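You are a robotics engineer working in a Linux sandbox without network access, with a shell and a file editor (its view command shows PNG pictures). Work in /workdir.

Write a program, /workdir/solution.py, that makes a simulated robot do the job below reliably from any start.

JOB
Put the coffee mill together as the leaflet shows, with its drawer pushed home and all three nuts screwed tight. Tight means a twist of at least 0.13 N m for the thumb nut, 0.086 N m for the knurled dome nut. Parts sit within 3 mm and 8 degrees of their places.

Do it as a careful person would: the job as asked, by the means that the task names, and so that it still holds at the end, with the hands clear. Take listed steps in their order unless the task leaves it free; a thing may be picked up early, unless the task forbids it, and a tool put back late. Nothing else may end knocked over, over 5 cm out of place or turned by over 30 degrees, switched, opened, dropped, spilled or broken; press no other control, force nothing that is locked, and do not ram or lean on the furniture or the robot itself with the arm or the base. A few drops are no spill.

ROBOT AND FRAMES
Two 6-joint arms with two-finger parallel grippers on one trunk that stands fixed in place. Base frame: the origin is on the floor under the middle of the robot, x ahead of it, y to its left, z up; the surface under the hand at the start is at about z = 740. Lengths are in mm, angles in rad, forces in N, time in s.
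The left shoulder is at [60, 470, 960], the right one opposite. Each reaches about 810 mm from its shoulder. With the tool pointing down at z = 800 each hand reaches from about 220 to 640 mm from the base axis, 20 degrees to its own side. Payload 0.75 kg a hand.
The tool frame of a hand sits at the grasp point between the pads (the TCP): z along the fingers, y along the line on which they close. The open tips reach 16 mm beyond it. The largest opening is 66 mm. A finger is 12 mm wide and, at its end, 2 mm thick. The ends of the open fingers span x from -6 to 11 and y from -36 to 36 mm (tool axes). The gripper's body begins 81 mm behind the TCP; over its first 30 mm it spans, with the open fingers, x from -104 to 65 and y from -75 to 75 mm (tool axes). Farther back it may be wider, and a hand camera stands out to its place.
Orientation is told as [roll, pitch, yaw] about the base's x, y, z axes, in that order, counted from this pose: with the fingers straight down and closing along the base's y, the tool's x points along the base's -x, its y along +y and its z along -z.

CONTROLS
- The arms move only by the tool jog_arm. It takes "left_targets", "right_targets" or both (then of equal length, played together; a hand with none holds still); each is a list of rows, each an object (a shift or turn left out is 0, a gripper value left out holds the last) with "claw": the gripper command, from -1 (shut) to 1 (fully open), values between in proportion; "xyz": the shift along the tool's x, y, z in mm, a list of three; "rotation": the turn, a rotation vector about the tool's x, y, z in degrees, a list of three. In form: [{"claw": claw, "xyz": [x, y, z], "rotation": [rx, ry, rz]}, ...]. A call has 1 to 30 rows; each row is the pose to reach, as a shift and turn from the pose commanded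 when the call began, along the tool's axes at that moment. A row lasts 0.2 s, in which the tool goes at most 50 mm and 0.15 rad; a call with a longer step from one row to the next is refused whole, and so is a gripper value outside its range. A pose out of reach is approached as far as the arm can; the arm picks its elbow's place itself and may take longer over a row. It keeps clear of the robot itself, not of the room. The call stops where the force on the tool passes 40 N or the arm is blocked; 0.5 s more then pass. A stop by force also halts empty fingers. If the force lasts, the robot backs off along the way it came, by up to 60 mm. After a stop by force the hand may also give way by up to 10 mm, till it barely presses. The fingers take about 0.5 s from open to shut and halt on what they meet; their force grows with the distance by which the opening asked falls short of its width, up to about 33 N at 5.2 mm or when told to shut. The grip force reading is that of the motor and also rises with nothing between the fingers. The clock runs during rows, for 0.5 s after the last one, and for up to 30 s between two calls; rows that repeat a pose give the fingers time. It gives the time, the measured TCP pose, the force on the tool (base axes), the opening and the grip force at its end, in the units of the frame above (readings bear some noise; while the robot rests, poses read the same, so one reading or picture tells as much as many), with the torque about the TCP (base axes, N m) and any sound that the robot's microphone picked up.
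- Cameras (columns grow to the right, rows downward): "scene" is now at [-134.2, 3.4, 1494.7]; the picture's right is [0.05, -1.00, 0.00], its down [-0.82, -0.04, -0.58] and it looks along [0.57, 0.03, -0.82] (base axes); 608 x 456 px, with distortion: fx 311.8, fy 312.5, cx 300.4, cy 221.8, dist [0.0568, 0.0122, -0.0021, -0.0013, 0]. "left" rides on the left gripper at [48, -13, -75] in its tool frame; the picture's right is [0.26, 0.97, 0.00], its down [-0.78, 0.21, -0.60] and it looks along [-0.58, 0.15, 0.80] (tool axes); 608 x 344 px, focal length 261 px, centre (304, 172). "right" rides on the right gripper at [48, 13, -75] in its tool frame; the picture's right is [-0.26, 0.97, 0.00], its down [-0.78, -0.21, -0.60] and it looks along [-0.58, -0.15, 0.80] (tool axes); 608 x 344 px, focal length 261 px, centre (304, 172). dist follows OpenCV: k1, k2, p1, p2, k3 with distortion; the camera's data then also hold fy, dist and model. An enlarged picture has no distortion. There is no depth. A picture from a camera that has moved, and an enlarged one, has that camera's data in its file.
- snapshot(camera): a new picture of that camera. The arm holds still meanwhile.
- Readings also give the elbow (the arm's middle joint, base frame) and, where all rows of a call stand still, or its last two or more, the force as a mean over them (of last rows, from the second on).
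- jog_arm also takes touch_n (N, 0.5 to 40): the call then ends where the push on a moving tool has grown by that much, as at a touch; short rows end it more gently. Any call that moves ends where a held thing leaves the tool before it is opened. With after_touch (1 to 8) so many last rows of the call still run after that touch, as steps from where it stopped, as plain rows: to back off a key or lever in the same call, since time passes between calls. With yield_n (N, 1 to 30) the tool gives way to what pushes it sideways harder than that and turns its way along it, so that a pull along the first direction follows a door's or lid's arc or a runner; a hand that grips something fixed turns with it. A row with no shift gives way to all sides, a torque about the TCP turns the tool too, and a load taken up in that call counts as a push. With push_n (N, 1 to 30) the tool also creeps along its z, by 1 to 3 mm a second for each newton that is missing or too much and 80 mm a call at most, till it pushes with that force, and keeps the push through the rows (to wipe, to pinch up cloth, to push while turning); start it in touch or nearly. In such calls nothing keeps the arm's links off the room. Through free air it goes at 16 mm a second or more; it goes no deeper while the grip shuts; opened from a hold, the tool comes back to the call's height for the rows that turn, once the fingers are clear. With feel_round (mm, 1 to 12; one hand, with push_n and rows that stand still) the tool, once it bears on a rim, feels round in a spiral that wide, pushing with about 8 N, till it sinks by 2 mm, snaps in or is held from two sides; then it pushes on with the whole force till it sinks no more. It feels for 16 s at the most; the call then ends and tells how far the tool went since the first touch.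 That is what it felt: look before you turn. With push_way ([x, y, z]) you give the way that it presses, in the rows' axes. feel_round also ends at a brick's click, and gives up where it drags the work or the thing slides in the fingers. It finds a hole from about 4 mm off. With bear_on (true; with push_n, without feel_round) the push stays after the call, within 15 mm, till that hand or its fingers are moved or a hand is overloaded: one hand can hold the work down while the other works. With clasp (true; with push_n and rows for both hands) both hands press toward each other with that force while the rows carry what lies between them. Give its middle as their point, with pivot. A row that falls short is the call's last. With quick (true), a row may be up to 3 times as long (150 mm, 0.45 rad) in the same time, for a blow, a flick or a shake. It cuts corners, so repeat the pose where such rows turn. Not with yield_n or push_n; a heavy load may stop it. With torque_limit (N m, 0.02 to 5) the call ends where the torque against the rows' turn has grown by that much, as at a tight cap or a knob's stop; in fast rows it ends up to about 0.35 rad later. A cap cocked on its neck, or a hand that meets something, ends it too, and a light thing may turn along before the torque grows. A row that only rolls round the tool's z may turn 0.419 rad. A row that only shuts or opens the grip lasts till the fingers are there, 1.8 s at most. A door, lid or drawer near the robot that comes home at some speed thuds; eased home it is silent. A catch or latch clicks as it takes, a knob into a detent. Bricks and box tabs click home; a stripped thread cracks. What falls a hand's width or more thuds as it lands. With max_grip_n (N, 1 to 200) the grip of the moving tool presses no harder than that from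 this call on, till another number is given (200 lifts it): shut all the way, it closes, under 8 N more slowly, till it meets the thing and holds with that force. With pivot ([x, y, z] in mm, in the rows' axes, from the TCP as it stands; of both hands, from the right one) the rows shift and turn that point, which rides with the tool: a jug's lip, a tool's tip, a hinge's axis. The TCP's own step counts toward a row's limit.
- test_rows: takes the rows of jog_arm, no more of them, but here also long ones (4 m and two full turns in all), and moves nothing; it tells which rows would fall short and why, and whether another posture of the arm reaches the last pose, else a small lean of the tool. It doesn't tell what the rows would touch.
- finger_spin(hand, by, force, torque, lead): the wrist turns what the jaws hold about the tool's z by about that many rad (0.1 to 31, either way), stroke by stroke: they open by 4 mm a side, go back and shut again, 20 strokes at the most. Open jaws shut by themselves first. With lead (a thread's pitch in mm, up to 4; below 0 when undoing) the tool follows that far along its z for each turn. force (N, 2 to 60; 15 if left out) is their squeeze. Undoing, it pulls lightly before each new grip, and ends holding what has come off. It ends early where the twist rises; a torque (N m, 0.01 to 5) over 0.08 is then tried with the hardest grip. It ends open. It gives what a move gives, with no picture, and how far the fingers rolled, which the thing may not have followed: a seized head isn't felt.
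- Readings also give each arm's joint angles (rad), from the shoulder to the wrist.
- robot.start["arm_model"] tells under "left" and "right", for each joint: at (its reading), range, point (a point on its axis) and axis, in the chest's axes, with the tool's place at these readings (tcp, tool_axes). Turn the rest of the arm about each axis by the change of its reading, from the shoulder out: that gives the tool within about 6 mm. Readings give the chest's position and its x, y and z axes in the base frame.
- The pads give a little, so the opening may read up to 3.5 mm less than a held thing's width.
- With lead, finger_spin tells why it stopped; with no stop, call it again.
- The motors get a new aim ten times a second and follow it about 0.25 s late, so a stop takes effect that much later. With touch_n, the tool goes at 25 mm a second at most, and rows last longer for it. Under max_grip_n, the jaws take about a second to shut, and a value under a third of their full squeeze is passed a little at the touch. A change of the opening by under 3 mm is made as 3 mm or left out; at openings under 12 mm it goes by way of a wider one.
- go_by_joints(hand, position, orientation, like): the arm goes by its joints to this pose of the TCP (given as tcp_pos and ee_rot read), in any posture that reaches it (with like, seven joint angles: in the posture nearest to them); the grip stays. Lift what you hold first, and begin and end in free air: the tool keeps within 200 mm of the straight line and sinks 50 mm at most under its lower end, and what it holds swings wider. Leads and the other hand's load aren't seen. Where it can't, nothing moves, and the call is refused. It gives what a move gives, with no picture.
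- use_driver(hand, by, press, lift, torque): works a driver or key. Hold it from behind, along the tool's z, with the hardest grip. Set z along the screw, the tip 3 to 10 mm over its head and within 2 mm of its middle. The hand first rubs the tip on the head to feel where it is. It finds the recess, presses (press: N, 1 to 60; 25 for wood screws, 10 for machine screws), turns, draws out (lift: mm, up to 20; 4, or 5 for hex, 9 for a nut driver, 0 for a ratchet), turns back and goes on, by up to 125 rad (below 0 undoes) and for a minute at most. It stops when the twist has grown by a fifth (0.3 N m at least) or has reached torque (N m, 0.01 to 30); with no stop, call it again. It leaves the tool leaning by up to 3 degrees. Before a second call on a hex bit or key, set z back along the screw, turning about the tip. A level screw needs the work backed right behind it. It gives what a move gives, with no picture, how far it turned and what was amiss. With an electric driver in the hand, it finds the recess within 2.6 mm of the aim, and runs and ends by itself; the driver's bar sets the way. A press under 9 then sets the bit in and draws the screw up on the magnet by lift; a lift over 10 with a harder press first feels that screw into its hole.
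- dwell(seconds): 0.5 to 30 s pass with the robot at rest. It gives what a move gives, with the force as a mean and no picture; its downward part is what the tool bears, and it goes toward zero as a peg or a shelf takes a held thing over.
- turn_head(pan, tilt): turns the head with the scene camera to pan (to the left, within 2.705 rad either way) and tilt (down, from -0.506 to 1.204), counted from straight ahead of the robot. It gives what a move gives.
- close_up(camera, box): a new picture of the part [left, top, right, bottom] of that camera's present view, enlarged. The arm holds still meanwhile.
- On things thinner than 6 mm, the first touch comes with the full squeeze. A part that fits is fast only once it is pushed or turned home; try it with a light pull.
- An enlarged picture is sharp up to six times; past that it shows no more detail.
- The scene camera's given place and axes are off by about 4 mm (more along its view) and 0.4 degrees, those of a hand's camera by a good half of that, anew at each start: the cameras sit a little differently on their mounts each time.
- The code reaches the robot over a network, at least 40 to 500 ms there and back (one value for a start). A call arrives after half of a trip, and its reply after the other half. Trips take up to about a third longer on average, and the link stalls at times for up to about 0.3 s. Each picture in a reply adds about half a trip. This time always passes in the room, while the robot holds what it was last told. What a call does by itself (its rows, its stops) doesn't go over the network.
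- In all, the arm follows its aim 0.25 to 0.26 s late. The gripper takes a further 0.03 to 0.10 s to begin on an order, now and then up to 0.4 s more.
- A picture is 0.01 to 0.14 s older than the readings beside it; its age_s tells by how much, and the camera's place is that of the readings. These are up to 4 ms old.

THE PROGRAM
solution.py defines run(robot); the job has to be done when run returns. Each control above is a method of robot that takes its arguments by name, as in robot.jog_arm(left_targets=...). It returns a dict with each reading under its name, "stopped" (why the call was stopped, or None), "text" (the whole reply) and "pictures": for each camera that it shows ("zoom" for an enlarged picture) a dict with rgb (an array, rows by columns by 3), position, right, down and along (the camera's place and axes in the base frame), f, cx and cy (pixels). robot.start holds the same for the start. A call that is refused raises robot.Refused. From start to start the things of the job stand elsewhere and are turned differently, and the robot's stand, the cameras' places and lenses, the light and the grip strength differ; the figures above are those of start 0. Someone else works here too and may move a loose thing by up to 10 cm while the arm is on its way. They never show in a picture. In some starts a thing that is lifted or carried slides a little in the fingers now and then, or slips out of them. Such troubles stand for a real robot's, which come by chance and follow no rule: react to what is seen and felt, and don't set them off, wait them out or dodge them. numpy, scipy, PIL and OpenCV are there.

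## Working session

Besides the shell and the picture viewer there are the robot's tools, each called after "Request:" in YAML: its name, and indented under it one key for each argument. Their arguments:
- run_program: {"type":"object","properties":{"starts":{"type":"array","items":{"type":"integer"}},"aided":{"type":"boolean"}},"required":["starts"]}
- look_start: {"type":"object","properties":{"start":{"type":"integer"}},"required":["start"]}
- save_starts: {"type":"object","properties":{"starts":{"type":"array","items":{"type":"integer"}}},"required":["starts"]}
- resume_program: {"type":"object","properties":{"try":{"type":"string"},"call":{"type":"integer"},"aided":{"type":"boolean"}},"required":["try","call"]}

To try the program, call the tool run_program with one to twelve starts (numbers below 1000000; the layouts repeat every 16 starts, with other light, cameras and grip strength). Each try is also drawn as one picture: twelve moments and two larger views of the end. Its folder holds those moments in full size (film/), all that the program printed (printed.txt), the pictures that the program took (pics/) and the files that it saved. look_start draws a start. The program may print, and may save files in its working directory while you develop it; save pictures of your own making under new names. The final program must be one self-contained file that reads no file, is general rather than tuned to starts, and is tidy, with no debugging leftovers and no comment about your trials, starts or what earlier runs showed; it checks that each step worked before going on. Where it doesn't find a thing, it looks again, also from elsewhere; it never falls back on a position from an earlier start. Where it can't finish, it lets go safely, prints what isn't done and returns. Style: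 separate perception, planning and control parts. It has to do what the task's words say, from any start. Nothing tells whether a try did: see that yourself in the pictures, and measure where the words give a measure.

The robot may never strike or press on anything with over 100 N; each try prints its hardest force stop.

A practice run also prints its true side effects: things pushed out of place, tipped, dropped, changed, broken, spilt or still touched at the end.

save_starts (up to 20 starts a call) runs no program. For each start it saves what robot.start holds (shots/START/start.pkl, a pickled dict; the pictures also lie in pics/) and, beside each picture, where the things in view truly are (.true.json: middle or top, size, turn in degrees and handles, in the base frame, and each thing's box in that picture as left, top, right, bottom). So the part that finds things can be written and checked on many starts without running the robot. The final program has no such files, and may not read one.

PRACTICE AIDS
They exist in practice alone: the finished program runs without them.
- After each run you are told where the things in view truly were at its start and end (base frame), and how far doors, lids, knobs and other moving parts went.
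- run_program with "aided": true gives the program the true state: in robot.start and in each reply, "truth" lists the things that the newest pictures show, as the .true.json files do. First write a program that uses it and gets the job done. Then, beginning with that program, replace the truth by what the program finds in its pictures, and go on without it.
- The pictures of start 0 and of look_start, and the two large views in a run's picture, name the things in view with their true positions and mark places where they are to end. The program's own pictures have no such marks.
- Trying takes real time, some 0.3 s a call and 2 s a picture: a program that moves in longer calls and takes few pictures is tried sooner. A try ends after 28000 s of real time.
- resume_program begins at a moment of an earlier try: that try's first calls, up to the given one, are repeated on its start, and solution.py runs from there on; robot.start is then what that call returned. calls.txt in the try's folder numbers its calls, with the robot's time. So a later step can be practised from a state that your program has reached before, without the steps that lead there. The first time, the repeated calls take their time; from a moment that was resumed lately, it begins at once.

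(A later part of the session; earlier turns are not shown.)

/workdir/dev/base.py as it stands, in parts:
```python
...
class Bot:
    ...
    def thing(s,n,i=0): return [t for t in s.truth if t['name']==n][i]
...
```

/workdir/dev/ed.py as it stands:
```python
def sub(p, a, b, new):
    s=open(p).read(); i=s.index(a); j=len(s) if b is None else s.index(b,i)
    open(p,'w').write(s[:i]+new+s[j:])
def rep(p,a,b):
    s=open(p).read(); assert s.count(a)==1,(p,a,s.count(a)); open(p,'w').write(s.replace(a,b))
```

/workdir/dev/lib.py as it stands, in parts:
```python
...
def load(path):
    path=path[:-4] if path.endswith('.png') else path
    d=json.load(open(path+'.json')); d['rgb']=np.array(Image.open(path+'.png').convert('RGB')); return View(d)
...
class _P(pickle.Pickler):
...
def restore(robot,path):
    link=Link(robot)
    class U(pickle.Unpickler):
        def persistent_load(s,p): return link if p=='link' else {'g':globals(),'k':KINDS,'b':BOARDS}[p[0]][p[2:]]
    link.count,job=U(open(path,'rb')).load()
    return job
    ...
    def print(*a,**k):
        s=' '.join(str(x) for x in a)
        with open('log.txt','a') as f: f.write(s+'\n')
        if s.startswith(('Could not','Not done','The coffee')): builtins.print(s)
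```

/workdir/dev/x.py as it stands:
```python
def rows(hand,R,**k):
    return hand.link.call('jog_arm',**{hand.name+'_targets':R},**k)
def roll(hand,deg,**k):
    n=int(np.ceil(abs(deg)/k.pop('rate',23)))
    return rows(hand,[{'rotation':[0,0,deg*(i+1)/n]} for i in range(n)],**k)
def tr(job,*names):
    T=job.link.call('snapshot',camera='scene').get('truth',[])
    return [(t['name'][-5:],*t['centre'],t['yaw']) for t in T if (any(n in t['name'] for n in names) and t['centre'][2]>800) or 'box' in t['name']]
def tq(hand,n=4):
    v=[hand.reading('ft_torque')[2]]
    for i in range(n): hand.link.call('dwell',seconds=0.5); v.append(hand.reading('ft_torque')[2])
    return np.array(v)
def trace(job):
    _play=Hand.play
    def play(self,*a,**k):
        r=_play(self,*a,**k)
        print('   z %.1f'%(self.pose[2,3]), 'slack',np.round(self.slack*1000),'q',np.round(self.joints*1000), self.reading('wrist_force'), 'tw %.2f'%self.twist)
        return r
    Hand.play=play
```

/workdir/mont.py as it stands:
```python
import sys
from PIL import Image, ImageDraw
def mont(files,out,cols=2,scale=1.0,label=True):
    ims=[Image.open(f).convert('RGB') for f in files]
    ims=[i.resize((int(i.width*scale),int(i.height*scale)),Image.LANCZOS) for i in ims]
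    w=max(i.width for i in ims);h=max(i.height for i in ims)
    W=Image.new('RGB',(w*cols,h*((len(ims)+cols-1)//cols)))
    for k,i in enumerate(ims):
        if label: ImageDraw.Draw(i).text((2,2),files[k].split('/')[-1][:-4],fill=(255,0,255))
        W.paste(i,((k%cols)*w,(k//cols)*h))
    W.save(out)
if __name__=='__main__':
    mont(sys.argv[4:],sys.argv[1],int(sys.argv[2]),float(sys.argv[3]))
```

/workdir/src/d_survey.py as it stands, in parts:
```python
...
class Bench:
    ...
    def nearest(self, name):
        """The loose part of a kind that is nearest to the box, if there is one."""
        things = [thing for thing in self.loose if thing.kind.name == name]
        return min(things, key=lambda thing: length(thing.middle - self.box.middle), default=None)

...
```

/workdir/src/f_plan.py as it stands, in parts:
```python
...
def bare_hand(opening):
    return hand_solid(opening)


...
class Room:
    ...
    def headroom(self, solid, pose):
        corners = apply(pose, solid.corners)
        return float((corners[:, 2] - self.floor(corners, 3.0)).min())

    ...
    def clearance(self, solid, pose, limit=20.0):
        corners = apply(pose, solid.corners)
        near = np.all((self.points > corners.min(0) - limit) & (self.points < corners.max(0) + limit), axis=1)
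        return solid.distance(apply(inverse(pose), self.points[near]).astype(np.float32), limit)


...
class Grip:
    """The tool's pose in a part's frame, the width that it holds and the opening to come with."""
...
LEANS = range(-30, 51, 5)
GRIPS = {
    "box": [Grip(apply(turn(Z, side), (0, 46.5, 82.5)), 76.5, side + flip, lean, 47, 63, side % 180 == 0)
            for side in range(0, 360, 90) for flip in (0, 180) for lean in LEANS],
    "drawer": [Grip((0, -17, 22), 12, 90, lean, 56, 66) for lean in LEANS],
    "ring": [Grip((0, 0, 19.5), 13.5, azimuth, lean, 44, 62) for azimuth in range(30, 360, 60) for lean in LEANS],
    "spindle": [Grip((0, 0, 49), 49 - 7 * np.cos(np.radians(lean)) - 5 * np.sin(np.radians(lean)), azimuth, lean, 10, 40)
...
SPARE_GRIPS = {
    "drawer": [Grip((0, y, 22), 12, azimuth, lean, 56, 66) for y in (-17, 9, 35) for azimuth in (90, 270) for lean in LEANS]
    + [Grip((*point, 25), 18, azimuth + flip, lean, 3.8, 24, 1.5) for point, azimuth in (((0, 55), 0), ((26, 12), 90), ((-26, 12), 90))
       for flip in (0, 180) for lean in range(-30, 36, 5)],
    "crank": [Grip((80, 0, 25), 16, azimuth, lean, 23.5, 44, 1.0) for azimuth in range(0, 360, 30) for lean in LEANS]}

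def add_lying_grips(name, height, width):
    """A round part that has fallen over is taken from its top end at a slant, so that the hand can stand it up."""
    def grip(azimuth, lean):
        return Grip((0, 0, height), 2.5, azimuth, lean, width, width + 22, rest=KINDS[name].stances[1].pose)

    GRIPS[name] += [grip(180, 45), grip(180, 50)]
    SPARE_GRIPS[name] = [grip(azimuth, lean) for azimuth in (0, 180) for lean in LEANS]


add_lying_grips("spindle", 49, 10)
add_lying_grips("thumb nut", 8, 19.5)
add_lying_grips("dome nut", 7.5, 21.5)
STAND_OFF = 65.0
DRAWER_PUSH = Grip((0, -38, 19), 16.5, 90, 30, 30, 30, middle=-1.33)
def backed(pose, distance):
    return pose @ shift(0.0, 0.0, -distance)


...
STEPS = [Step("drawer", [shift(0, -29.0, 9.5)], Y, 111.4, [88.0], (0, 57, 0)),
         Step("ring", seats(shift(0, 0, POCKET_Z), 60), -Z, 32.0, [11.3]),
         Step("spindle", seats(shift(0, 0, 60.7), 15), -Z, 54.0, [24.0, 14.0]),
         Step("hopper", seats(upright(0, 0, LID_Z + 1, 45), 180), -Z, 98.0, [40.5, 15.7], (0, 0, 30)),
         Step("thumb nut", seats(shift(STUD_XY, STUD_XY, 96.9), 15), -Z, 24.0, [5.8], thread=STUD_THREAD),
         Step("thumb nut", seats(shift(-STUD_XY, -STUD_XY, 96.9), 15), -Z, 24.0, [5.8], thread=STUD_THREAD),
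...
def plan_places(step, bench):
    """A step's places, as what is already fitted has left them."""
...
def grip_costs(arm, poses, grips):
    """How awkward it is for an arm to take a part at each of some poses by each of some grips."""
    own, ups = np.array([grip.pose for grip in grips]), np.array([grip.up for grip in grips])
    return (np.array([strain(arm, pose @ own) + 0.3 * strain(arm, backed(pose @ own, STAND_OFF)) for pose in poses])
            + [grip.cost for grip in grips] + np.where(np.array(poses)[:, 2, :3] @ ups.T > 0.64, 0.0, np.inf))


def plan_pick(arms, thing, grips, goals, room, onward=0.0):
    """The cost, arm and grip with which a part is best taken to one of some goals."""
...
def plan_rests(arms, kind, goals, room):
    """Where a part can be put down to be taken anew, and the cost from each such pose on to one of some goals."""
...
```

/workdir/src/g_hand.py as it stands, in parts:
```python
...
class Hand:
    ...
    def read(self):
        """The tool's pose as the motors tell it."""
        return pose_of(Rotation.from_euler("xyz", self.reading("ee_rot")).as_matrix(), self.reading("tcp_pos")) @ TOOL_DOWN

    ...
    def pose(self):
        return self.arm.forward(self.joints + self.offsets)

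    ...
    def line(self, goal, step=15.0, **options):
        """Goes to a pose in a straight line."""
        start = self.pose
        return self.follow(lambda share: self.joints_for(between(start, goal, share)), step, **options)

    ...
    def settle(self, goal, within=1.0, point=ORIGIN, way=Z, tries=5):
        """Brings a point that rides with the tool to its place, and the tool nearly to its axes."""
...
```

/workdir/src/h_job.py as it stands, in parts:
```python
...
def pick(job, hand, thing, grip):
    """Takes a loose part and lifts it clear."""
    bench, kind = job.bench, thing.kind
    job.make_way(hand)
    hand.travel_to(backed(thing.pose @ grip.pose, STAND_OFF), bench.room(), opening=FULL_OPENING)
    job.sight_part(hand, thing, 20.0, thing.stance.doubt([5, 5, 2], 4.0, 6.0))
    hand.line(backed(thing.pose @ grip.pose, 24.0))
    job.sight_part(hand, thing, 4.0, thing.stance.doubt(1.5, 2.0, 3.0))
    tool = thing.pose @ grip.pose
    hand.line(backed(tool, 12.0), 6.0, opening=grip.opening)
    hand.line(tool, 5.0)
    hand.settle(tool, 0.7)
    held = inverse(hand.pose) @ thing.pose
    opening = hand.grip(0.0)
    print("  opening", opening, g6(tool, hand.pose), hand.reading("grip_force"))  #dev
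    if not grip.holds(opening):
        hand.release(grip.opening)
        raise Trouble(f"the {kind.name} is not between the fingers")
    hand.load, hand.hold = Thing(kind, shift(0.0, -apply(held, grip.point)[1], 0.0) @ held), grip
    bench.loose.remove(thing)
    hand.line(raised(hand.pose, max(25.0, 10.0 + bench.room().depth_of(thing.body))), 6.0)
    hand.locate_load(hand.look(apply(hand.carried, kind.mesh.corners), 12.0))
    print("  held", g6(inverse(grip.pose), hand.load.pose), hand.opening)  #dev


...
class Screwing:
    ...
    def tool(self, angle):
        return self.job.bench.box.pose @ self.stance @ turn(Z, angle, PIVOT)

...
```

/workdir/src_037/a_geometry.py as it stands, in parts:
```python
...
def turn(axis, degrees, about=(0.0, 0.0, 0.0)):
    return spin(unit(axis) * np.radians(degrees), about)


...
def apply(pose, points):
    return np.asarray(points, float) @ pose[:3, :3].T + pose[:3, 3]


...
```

```bash
cd /workdir; ls runs/038_start9/fits | head -0; grep -n "ring" runs/038_start9/log.txt | cut -c1-120
```

```text
11:DONE bring the box within reach t=60
46:PICK ring left 20 6.1
47:  [25] ring 0.78 n275 [-4.5  3.9 -1.7  0.6 -0.2 -0.6]
48:  [26] ring 0.78 n357 [-0.6 -0.6  0.1  0.   0.  -0. ]
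50:  [27] ring 0.80 n319 [ 0.1 -0.1  0.1 -0.1 -0.1 -0.1]
52:DROP ring plain [374.  15. 796.] strain 0.007646925794279359
53:Could not put in the ring burr: the ring has slipped out of the fingers.
58:  [29] ring 0.66 n322 [-1.2  1.2  1.4  0.   0.2 -0.4]
60:PICK ring left 32 6.4
61:  [30] ring 0.69 n291 [-6.2  0.5 -1.3 -0.   0.8 -0.6]
62:  [31] ring 0.75 n357 [-0.7 -1.   0.1 -0.  -0.  -0. ]
64:  [32] ring 0.75 n317 [-0.1 -0.6  0.5  0.1 -0.1 -0.1]
66:  [33] ring 0.74 n186 [-0.1  0.1 -0.1  0.   0.   0. ]
69:  [35] ring 0.70 n281 [-0.1  0.1  0.1  0.1  0.1 -0. ]
79:  [37] ring 0.76 n205 [-0. -0.  0. -0.  0.  0.]
83:  [40] ring 0.68 n112 [ 0.  -0.6  0.7  0.  -0.  -0. ]
84:  CHECK ring [-0.05  0.55  0.67 -0.02  0.02 -0.03] 0.68
85:DONE put in the ring burr t=203
```

```bash
cd /workdir && python3 mont.py pics/a.png 2 1 runs/038_start9/fits/026.png runs/038_start9/fits/031.png runs/038_start9/fits/027.png runs/038_start9/fits/040.png
```

```text
(no output)
```

View /workdir/pics/a.png

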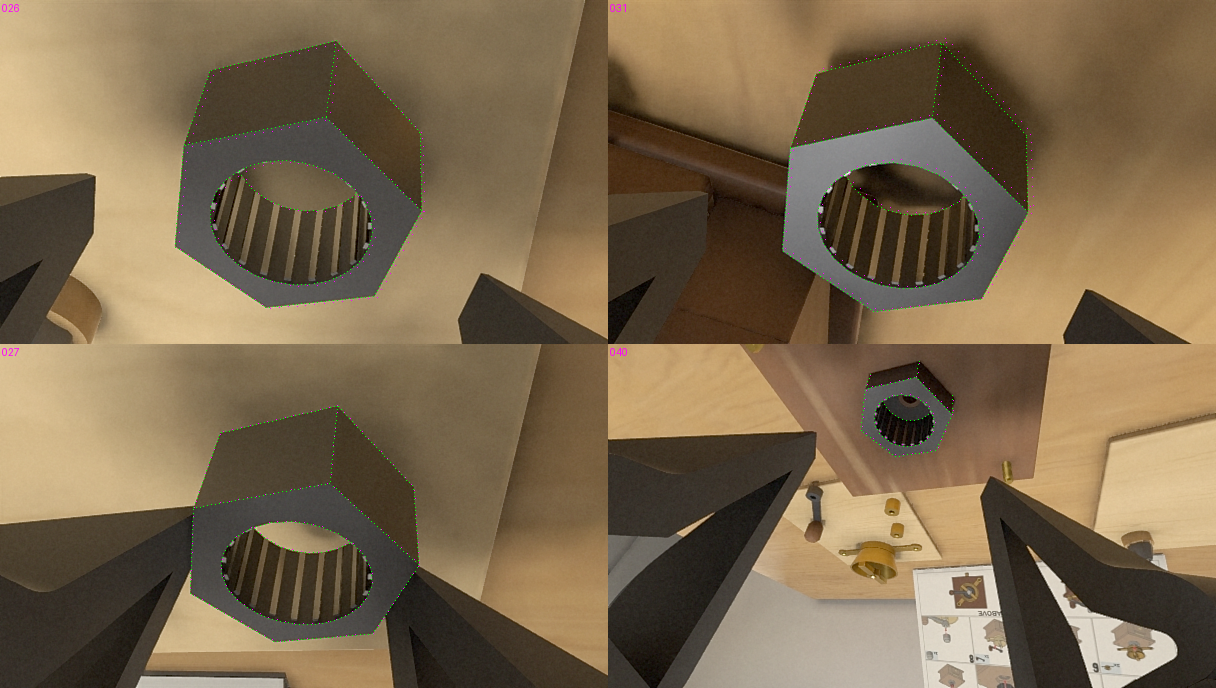

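```bash
cd /workdir && grep -H "Could not" runs/03[5-7]_start*/log.txt | cut -c6-140; grep -H "STOP" runs/03[5-7]_start*/log.txt | grep -v torque | cut -c6-150
```

```text
035_start10/log.txt:Could not put in the drawer: no hand can take the drawer.
035_start10/log.txt:Could not put in the drawer: no hand can take the drawer.
035_start10/log.txt:Could not put in the drawer: no hand can take the drawer.
035_start10/log.txt:Could not put in the drawer: no hand can take the drawer.
035_start12/log.txt:Could not put in the drawer: the drawer is not where it was.
035_start12/log.txt:Could not put in the drawer: no hand can take the drawer.
035_start12/log.txt:Could not put in the drawer: no hand can take the drawer.
035_start12/log.txt:Could not put in the drawer: no hand can take the drawer.
035_start6/log.txt:Could not put on the dome nut: the dome nut is not where it was.
035_start6/log.txt:Could not put on the dome nut: the dome nut is not where it was.
035_start6/log.txt:Could not put on the dome nut: the dome nut is not where it was.
035_start6/log.txt:Could not put on the dome nut: the dome nut is not where it was.
035_start7/log.txt:Could not put on the hopper: the box is not where it was.
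035_start7/log.txt:Could not put on the dome nut: the dome nut is not where it was.
035_start7/log.txt:Could not put on the dome nut: the dome nut is not where it was.
035_start7/log.txt:Could not put on the dome nut: the dome nut is not where it was.
035_start7/log.txt:Could not put on the dome nut: the dome nut is not where it was.
036_start13/log.txt:Could not put on the dome nut: the dome nut is not where it was.
036_start15/log.txt:Could not put on the first thumb nut: the thumb nut has slipped out of the fingers.
036_start17/log.txt:Could not put on the dome nut: the box is not where it was.
036_start17/log.txt:Could not put on the dome nut: the box is not where it was.
036_start17/log.txt:Could not put on the dome nut: the box is not where it was.
036_start17/log.txt:Could not put on the dome nut: the box is not where it was.
036_start2/log.txt:Could not put on the hopper: the hopper has slipped out of the fingers.
036_start3/log.txt:Could not put on the first thumb nut: the thumb nut is not where it was.
036_start5/log.txt:Could not put on the second thumb nut: the thumb nut is not where it was.
037_start16/log.txt:Could not see that the drawer is still home: the drawer does not go home.
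037_start19/log.txt:Could not put in the drawer: the drawer is not where it was.
037_start26/log.txt:Could not put on the first thumb nut: the thumb nut has slipped out of the fingers.
037_start29/log.txt:Could not put on the second thumb nut: the thumb nut is not where it was.
037_start29/log.txt:Could not put on the dome nut: the dome nut has slipped out of the fingers.
037_start29/log.txt:Could not put on the dome nut: no dome nut is in sight.
037_start29/log.txt:Could not put on the dome nut: no dome nut is in sight.
037_start29/log.txt:Could not put on the dome nut: no dome nut is in sight.
035_start7/log.txt:  STOP 467 jog_arm stopped in row 9 (right hand): the held thing left the tool; the commanded pose is now the measured one
036_start13/log.txt:  STOP 319 jog_arm stopped in row 3 (right hand): the force on the tool passed its limit at 40 N (the readings are from after
036_start15/log.txt:  STOP 216 jog_arm stopped in row 5 (right hand): the held thing left the tool; the commanded pose is now the measured one
036_start2/log.txt:  STOP 153 jog_arm stopped in row 6 (right hand): the held thing left the tool; the commanded pose is now the measured one
037_start26/log.txt:  STOP 203 jog_arm stopped in row 5 (right hand): the held thing left the tool; the commanded pose is now the measured one
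037_start29/log.txt:  STOP 629 jog_arm stopped in row 12 (right hand): the held thing left the tool; the commanded pose is now the measured one
```

```bash
cd /workdir && cat dev/lyingplan.py dev/ed.py; cat src/e_kin.py | sed -n 1,53p
```

```text
exec(open('/workdir/dev/lib.py').read()); LOG['on']=False
st=pickle.load(open('shots/0/start.pkl','rb'))
class R: start=st; Refused=Exception
for name,tag,si in (('spindle','t04',2),('thumb nut','t06',4),('dome nut','t11',7)):
    job=restore(R,'runs/037_start20/%s.pkl'%tag); bench=job.bench; kind=KINDS[name]
    bench.loose=[t for t in bench.loose if t.kind is not kind]
    goals=[bench.box.pose@p for p in plan_places(STEPS[si],bench)]
    room=bench.room(); t0=time.time(); rests,onward=plan_rests(job.arms,kind,goals,room); print(name,'rests',time.time()-t0,np.round(np.sort(onward)[:5],1))
    for xy in ((640,200),(540,230),(450,60),(420,-80),(560,-100)):
        out=[]
        for yaw in range(0,360,45):
            th=Thing(kind,upright(*xy,room.floor(np.array([[*xy,0.]]))[0],yaw)@shift(-apply(kind.stances[1].pose,kind.mesh.middle)*[1,1,0])@kind.stances[1].pose)
            a=plan_pick(job.arms,th,GRIPS[name],goals,room); b=plan_pick(job.arms,th,GRIPS[name]+SPARE_GRIPS[name],rests,room,onward)
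            out.append('%.0f%s/%.0f'%(min(a[0],999),(a[1] or '-')[0],min(b[0],999)))
        print('  ',xy,*out,'%.0fs'%(time.time()-t0))
def sub(p, a, b, new):
    s=open(p).read(); i=s.index(a); j=len(s) if b is None else s.index(b,i)
    open(p,'w').write(s[:i]+new+s[j:])
def rep(p,a,b):
    s=open(p).read(); assert s.count(a)==1,(p,a,s.count(a)); open(p,'w').write(s.replace(a,b))

# =============================================================================
# Planning: what the arms reach.
# =============================================================================


class Kinematics:
    """One arm: waist, shoulder, elbow and a wrist whose three axes meet."""

    def __init__(self, model, chest):
        used = [0, 1, 3, 4, 5, 6]
        self.axes, self.points = unit(np.array(model["axis"])[used]), np.array(model["point"])[used] + chest
        self.at, self.range = np.array(model["at"])[used], np.array(model["range"])[used]
        self.shoulder, elbow, wrist = self.points[[1, 2, 4]]
        self.upper, self.fore = length(elbow - self.shoulder), length(wrist - elbow)
        self.hand = length(np.array(model["tcp"]) + chest - wrist)
        self.side = float(np.sign(self.axes[0, 2]))
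        rise = unit(elbow - self.shoulder)
        self.crook = float(np.arctan2(rise @ (turn(Z, np.degrees(self.side * self.at[0]))[:3, 0]), rise[2]) - self.at[1])

    def frames(self, q):
        """The elbow's place, the wrist's place and the tool's axes."""
        plane = spin(Z * self.side * q[0])
        elbow = self.shoulder + (plane @ spin(Y * (q[1] + self.crook)))[:3, 2] * self.upper
        forearm = plane @ spin(Y * (q[1] + q[2]))
        tool = forearm @ spin(Z * self.side * q[3]) @ spin(Y * q[4]) @ spin(Z * self.side * q[5])
        return elbow, elbow + forearm[:3, 2] * self.fore, tool[:3, :3]

    def forward(self, q):
        _, wrist, axes = self.frames(q)
        return pose_of(axes, wrist + axes[:, 2] * self.hand)

    def jacobian(self, q):
        """The tool's step, as gap() gives it, per rad of each joint."""
        here = self.forward(q)
        return np.array([gap(here, self.forward(q + step)) for step in np.eye(6) * 1e-4]).T / 1e-4

    def reach(self, pose):
        """The way from the shoulder to the wrist with the tool at a pose, or at each of many."""
        return pose[..., :3, 3] - pose[..., :3, 2] * self.hand - self.shoulder

    def solve(self, pose):
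        """The joint angles for a pose, or for each of many, with the elbow up and the wrist bent down."""
        x, y, z = np.moveaxis(self.reach(pose), -1, 0)
        span = np.clip(np.sqrt(x ** 2 + y ** 2 + z ** 2), 50.0, self.upper + self.fore - 1e-3)
        waist = np.arctan2(y, x)
        bend = np.arccos((span ** 2 - self.upper ** 2 - self.fore ** 2) / (2 * self.upper * self.fore))
        lean = np.arctan2(np.hypot(x, y), z) - np.arctan2(self.fore * np.sin(bend), self.upper + self.fore * np.cos(bend))
        forearm = Rotation.from_euler("ZY", np.stack([waist, lean + bend], -1).reshape(-1, 2))
        rest = forearm.inv().as_matrix().reshape(*waist.shape, 3, 3) @ pose[..., :3, :3]
        roll, twist = np.arctan2(rest[..., 1, 2], rest[..., 0, 2]), np.arctan2(rest[..., 2, 1], -rest[..., 2, 0])
        return np.stack([self.side * waist, lean - self.crook, bend + self.crook,
                         self.side * roll, np.arccos(np.clip(rest[..., 2, 2], -1, 1)), self.side * twist], -1)
```

```bash
cd /workdir && grep -B4 -A2 "hopper: the box" runs/035_start7/log.txt | cut -c1-200; cp -r src src_038
```

```text
  [49] hopper 0.61 n643 [ 0.1 -0.1 -0.2 -0.  -0.  -0.2]
  held [ 0.08  0.26  0.67 -0.36 -0.07  0.26] 21.6
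  [50] hopper 0.65 n538 [-0.1  0.1 -0.   0.   0.1 -0. ]
  [51] box 0.33 n52 [ 7.5  9.9  0.6 -0.  -0.2  0.7]
Could not put on the hopper: the box is not where it was.
  TROUBLE call 170 box [295, -73, 791] y180.0 t0; drawer [295, -44, 769] y180.0 t0; burr [296, -73, 827] y-120.0 t0; spindle [295, -73, 855] y-89.0 t0; hopper [282, -72, 950] y-135.0 t0; crank [480, -
== SAVED trouble170 call 170
```

```bash
cd /workdir && python3 - <<'E'
exec(open('dev/ed.py').read())
sub('src/f_plan.py','def add_lying_grips','add_lying_grips("spindle"','''def add_lying_grips(name, height, width):
    """A round part that has fallen over is taken from its top end at a slant, so that the hand can stand it up.
    Where that cannot be done, it is first moved by any grip, also with the hand canted to one side."""
    rest, point = KINDS[name].stances[1].pose, (0, 0, height)
    GRIPS[name] += [Grip(point, 2.5, 180, lean, width, width + 22, rest=rest) for lean in (45, 50)]
    SPARE_GRIPS[name] = [Grip(point, 2.5, azimuth, lean, width, width + 22, rest=rest) for azimuth in (0, 180) for lean in LEANS]
    for azimuth, lean, cant in product((0, 180), (-25, 0, 20, 35), (-42, -30, -15, 15, 30, 42)):
        grip = Grip(point, apply(rest, point)[2] - 4.0, azimuth, lean, width, width + 12, 2.0 + (cant / 20) ** 2, rest=rest)
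        grip.pose = turn(Z, cant) @ grip.pose
        SPARE_GRIPS[name].append(grip)


''')
rep('src/h_job.py','''    tool = thing.pose @ grip.pose
    hand.line(backed(tool, 12.0), 6.0, opening=grip.opening)''','''    tool = thing.pose @ grip.pose
    hand.settle(backed(tool, 24.0), (grip.opening - grip.width) / 5, way=tool[:3, 2], tries=3)
    hand.line(backed(tool, 12.0), 6.0, opening=grip.opening)''')
E
cat > /tmp/a.py <<'E'
exec(open('/workdir/dev/lib.py').read()); LOG['on']=False
for s,c in ((0,230),(0,241),(1,138),(1,189),(11,193),(11,223)):
    st=pickle.load(open('shots/%d/start.pkl'%s,'rb'))
    class R: start=st; Refused=Exception
    job=restore(R,'runs/038_start%d/trouble%d.pkl'%(s,c)); bench=job.bench; name='spindle'; kind=KINDS[name]
    th=bench.nearest(name); print(s,c,np.round(th.middle),'axis',np.round(th.pose[:3,2],2),'box',np.round(bench.box.middle))
    goals=[bench.box.pose@p for p in plan_places(STEPS[2],bench)]
    room=bench.room(th); rests,onward=plan_rests(job.arms,kind,goals,room)
    G=GRIPS[name]+SPARE_GRIPS[name]
    b=plan_pick(job.arms,th,G,rests,room,onward); print('  ',b[:2])
    for n,arm in job.arms.items():
        c=grip_costs(arm,[th.pose],G)[0]; ok=np.flatnonzero(c<np.inf)
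        print('  ',n,len(ok),[(round(c[k],1),round(min(room.clearance(bare_hand(G[k].opening),backed(th.pose@G[k].pose,d),15) for d in (0,20,65)),1),round(room.headroom(bare_hand(G[k].opening),th.pose@G[k].pose),1)) for k in ok[np.argsort(c[ok])][:8]])
E
python3 /tmp/a.py | sed 's/np.float64//g'; grep -A12 "DROP spindle" runs/038_start0/log.txt | cut -c1-120; grep "SCAN\|CLOSE" runs/038_start0/log.txt | tail -22;  grep "SCAN\|CLOSE" runs/038_start1/log.txt
```

```text
0 230 [690. 242. 755.] axis [-0.04 -1.    0.06] box [308. -77. 791.]
   ((21.31089282421358), 'left')
   left 12 [((6.7), 15, 4.4), ((6.8), 15, 4.9), ((6.9), 15, 4.6), ((7.3), 15, -12.0), ((8.2), 8.5, -28.2), ((8.4), 8.5, -0.1), ((8.7), 13.8, 4.2), ((9.1), 9.5, 2.8)]
   right 0 []
0 241 [323.  25. 754.] axis [-0.96 -0.17 -0.21] box [309. -77. 791.]
   ((19.78000116462678), 'left')
   left 51 [((0.1), -11.5, 7.1), ((0.1), -11.3, 6.7), ((0.1), -11.3, 6.9), ((0.2), -11.3, 6.7), ((0.2), -11.7, 7.2), ((0.2), -11.7, 6.6), ((0.3), -11.2, 7.6), ((0.3), -11.1, 7.6)]
   right 42 [((0.3), -11.7, 7.2), ((0.4), -11.7, 6.6), ((0.4), -11.5, 7.1), ((0.4), -13.4, 7.4), ((0.4), -11.7, 6.6), ((0.5), -11.3, 6.7), ((0.6), -18.4, 7.5), ((0.7), -13.1, 6.5)]
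1 138 [679. -19. 749.] axis [ 0.76  0.64 -0.13] box [296. -82. 791.]
   (inf, None)
   left 0 []
   right 0 []
1 189 [682. -19. 749.] axis [ 0.77  0.63 -0.13] box [296. -82. 791.]
   (inf, None)
   left 0 []
   right 0 []
11 193 [ 278. -100.  838.] axis [-0.37 -0.87 -0.34] box [294. -78. 791.]
   (inf, None)
   left 22 [((2.9), -0.6, 93.0), ((3.0), -0.7, 92.1), ((3.2), -0.9, 91.9), ((3.2), -0.6, 92.3), ((3.6), -1.1, 91.7), ((4.0), -0.6, 93.0), ((4.1), -0.1, 93.1), ((4.2), -1.3, 91.5)]
   right 50 [((0.0), -0.9, 90.8), ((0.0), -0.8, 91.7), ((0.2), -0.7, 92.5), ((0.3), -0.7, 90.9), ((0.4), -0.7, 93.0), ((0.6), -0.6, 93.0), ((1.0), -0.6, 93.0), ((1.4), -0.6, 90.9)]
11 223 [ 277. -100.  838.] axis [-0.37 -0.86 -0.34] box [293. -78. 791.]
   (inf, None)
   left 21 [((3.1), -0.6, 92.6), ((3.2), -0.5, 93.4), ((3.3), -0.8, 92.3), ((3.5), -0.5, 92.8), ((3.6), -1.0, 92.1), ((4.2), -1.3, 91.9), ((4.2), -0.1, 93.5), ((4.4), -0.5, 93.2)]
   right 50 [((0.0), -0.9, 91.2), ((0.0), -0.8, 92.1), ((0.2), -0.7, 92.9), ((0.4), -0.6, 93.5), ((0.4), -0.7, 91.3), ((0.6), -0.6, 93.5), ((1.0), -0.6, 93.4), ((1.4), -0.7, 91.3)]
DROP spindle plain [403.  36. 836.] strain 0.0
  SOUND 172 heard: thud
Could not put in the spindle: the spindle has slipped out of the fingers.
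  TROUBLE call 175 box [305, -78, 791] y-179.0 t0; drawer [304, -49, 769] y-179.0 t0; burr [305, -79, 827] y-59.0 t0; sp
== SAVED trouble175 call 175
  [48] box 0.65 n402 [ 2.8 -0.5 -6.4  0.4  0.   0.6]
  SCAN left [322.  21. 745.] 0.18 [350.   9. 799.] 0
  SCAN right [417. -96. 745.] 0.0 [ 0.  0. 54.] 0
  SCAN right [ 540. -290.  745.] 0.28 [ 634. -166.  799.] 0
  [49] spindle 0.11 n208 [-5.2 -7.  -1.  -0.3 -0.2  3.1]
  CLOSE 0.11 208 [ 628. -173.  798.] 0
  SCAN left [540.   0. 745.] 0.19 [492. -90. 799.] 0
  SCAN left [540. 290. 745.] 0.27 [693. 286. 799.] 0
  SCAN left [398. 214. 745.] 0.45 [394. 220. 756.] 1
  CLOSE 0.67 321 [397. 218. 751.] 1
  SCAN left [322.  21. 745.] 0.18 [350.   9. 799.] 0
  SCAN right [417. -96. 745.] 0.0 [ 0.  0. 54.] 0
  SCAN right [ 540. -290.  745.] 0.28 [ 634. -166.  799.] 0
  CLOSE 0.11 208 [ 628. -173.  798.] 0
  SCAN left [540.   0. 745.] 0.19 [492. -90. 799.] 0
  SCAN left [540. 290. 745.] 0.27 [693. 286. 799.] 0
  CLOSE 0.16 193 [690. 292. 798.] 0
  SCAN right [ 320. -290.  745.] 0.0 [ 0.  0. 54.] 0
  SCAN left [320.   0. 745.] 0.15 [336.   9. 799.] 0
  SCAN left [320. 290. 745.] 0.06 [231. 389. 799.] 0
  SCAN right [308. -77. 826.] 0.12 [206. -71. 880.] 0
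  SCAN left [323.  21. 745.] 0.17 [349.  10. 799.] 0
  SCAN right [417. -96. 745.] 0.08 [453. -78. 799.] 0
  SCAN right [ 540. -290.  745.] 0.21 [ 626. -176.  799.] 0
  CLOSE 0.11 209 [ 626. -175.  799.] 0
  SCAN left [540.   0. 745.] 0.18 [497. -86. 799.] 0
  SCAN left [540. 290. 745.] 0.38 [691. 238. 754.] 89
  CLOSE 0.41 271 [688. 242. 757.] 86
  SCAN left [323.  21. 745.] 0.32 [320.  28. 755.] 98
  CLOSE 0.56 217 [325.  23. 748.] 102
  SCAN right [669. -20. 745.] 0.43 [679. -19. 751.] 97
  CLOSE 0.38 229 [678. -19. 750.] 97
  SCAN right [669. -20. 745.] 0.45 [678. -20. 751.] 100
  CLOSE 0.37 234 [678. -19. 752.] 97
  SCAN right [ 404. -103.  745.] 0.0 [ 0.  0. 54.] 0
  SCAN right [ 540. -290.  745.] 0.2 [ 662. -226.  799.] 0
  SCAN right [540.   0. 745.] 0.16 [643. -44. 799.] 0
  SCAN left [540. 290. 745.] 0.0 [ 0.  0. 54.] 0
  SCAN right [ 320. -290.  745.] 0.32 [ 190. -247.  754.] 107
  CLOSE 0.21 321 [ 189. -244.  751.] 110
  SCAN left [320.   0. 745.] 0.14 [293.   1. 799.] 0
  SCAN left [320. 290. 745.] 0.3 [181. 214. 754.] 89
  CLOSE 0.19 317 [182. 221. 749.] 92
  SCAN right [296. -82. 826.] 0.1 [301. -79. 880.] 0
  SCAN right [669. -20. 745.] 0.4 [675. -22. 754.] 100
  CLOSE 0.36 234 [676. -21. 753.] 99
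  SCAN right [ 404. -102.  745.] 0.0 [ 0.  0. 54.] 0
  SCAN right [ 540. -290.  745.] 0.16 [ 654. -250.  799.] 0
  SCAN right [540.   0. 745.] 0.45 [679. -21. 751.] 99
  CLOSE 0.43 232 [677. -20. 753.] 97
```

```bash
cd /workdir && ls runs/038_start0/pics/*zoom.png | tail -42 | xargs -n1 basename | tr '\n' ' '; grep -n "spindle 0\|box 0" runs/038_start0/log.txt | tail -12 | cut -c1-60; grep -n "spindle 0" runs/038_start1/log.txt | tail -6 | cut -c1-60
```

```text
186_zoom.png 188_zoom.png 191_zoom.png 201_zoom.png 209_zoom.png 210_zoom.png 211_zoom.png 212_zoom.png 213_zoom.png 214_zoom.png 216_zoom.png 220_zoom.png 222_zoom.png 223_zoom.png 227_zoom.png 229_zoom.png 230_zoom.png 233_zoom.png 236_zoom.png 239_zoom.png 242_zoom.png 245_zoom.png 246_zoom.png 247_zoom.png 248_zoom.png 249_zoom.png 250_zoom.png 252_zoom.png 256_zoom.png 258_zoom.png 259_zoom.png 262_zoom.png 264_zoom.png 265_zoom.png 269_zoom.png 270_zoom.png 271_zoom.png 272_zoom.png 273_zoom.png 274_zoom.png 276_zoom.png 277_zoom.png 95:  [43] box 0.72 n171 [-0.5 -0.4 -0.4  0.1  0.1 -0.1]
101:  [45] spindle 0.55 n170 [ 3.9 -1.8 -0.1 -0.2  0.3 -1.9]
102:  [46] spindle 0.56 n212 [-0.7  0.4  0.4  0.1 -0.1 -0.6]
104:  [47] spindle 0.57 n153 [ 1.5 -1.4  0.2 -0.1 -0.3 -1.7]
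111:  [48] box 0.65 n402 [ 2.8 -0.5 -6.4  0.4  0.   0.6]
115:  [49] spindle 0.11 n208 [-5.2 -7.  -1.  -0.3 -0.2  3.1]
119:  [50] spindle 0.16 n193 [-2.3  5.6 -0.6 -0.2 -0.1  2.3]
128:  [51] box 0.65 n400 [-0.   0.6 -6.4  0.4  0.   0. ]
132:  [52] spindle 0.11 n209 [ 0.5  0.5  0.7 -0.1 -0.1 -0.3]
136:  [53] spindle 0.41 n271 [-2.   4.   0.1 -2.   6.2 -0.9]
141:  [54] box 0.64 n401 [ 0.1  0.6 -6.5  0.4 -0.  -0. ]
143:  [55] spindle 0.56 n217 [ 3.5 -0.9 -3.3  2.8 -4.1  5. ]
88:  [43] spindle 0.38 n229 [-0.8 -0.6 -1.   0.7  0.5  0.2]
95:  [45] spindle 0.37 n234 [-0.2 -0.3 -0.7  1.4 -1.6  0.8]
102:  [46] spindle 0.21 n321 [-0.1  1.6 -0.4  3.1 -3.6 -2.3]
106:  [47] spindle 0.19 n317 [ 0.4  6.9 -2.1  2.5 -1.8  0.1]
114:  [49] spindle 0.36 n234 [ 1.   0.4 -1.4  1.4  0.1  0.2]
119:  [50] spindle 0.43 n232 [-0.9 -0.7  0.5  0.8 -1.3  1.2]
```

```bash
cd /workdir && python3 mont.py pics/a.png 3 1 runs/038_start0/pics/220_zoom.png runs/038_start0/fits/053.png runs/038_start0/fits/055.png runs/038_start1/fits/043.png runs/038_start1/fits/050.png runs/038_start0/pics/276_zoom.png
```

```text
(no output)
```

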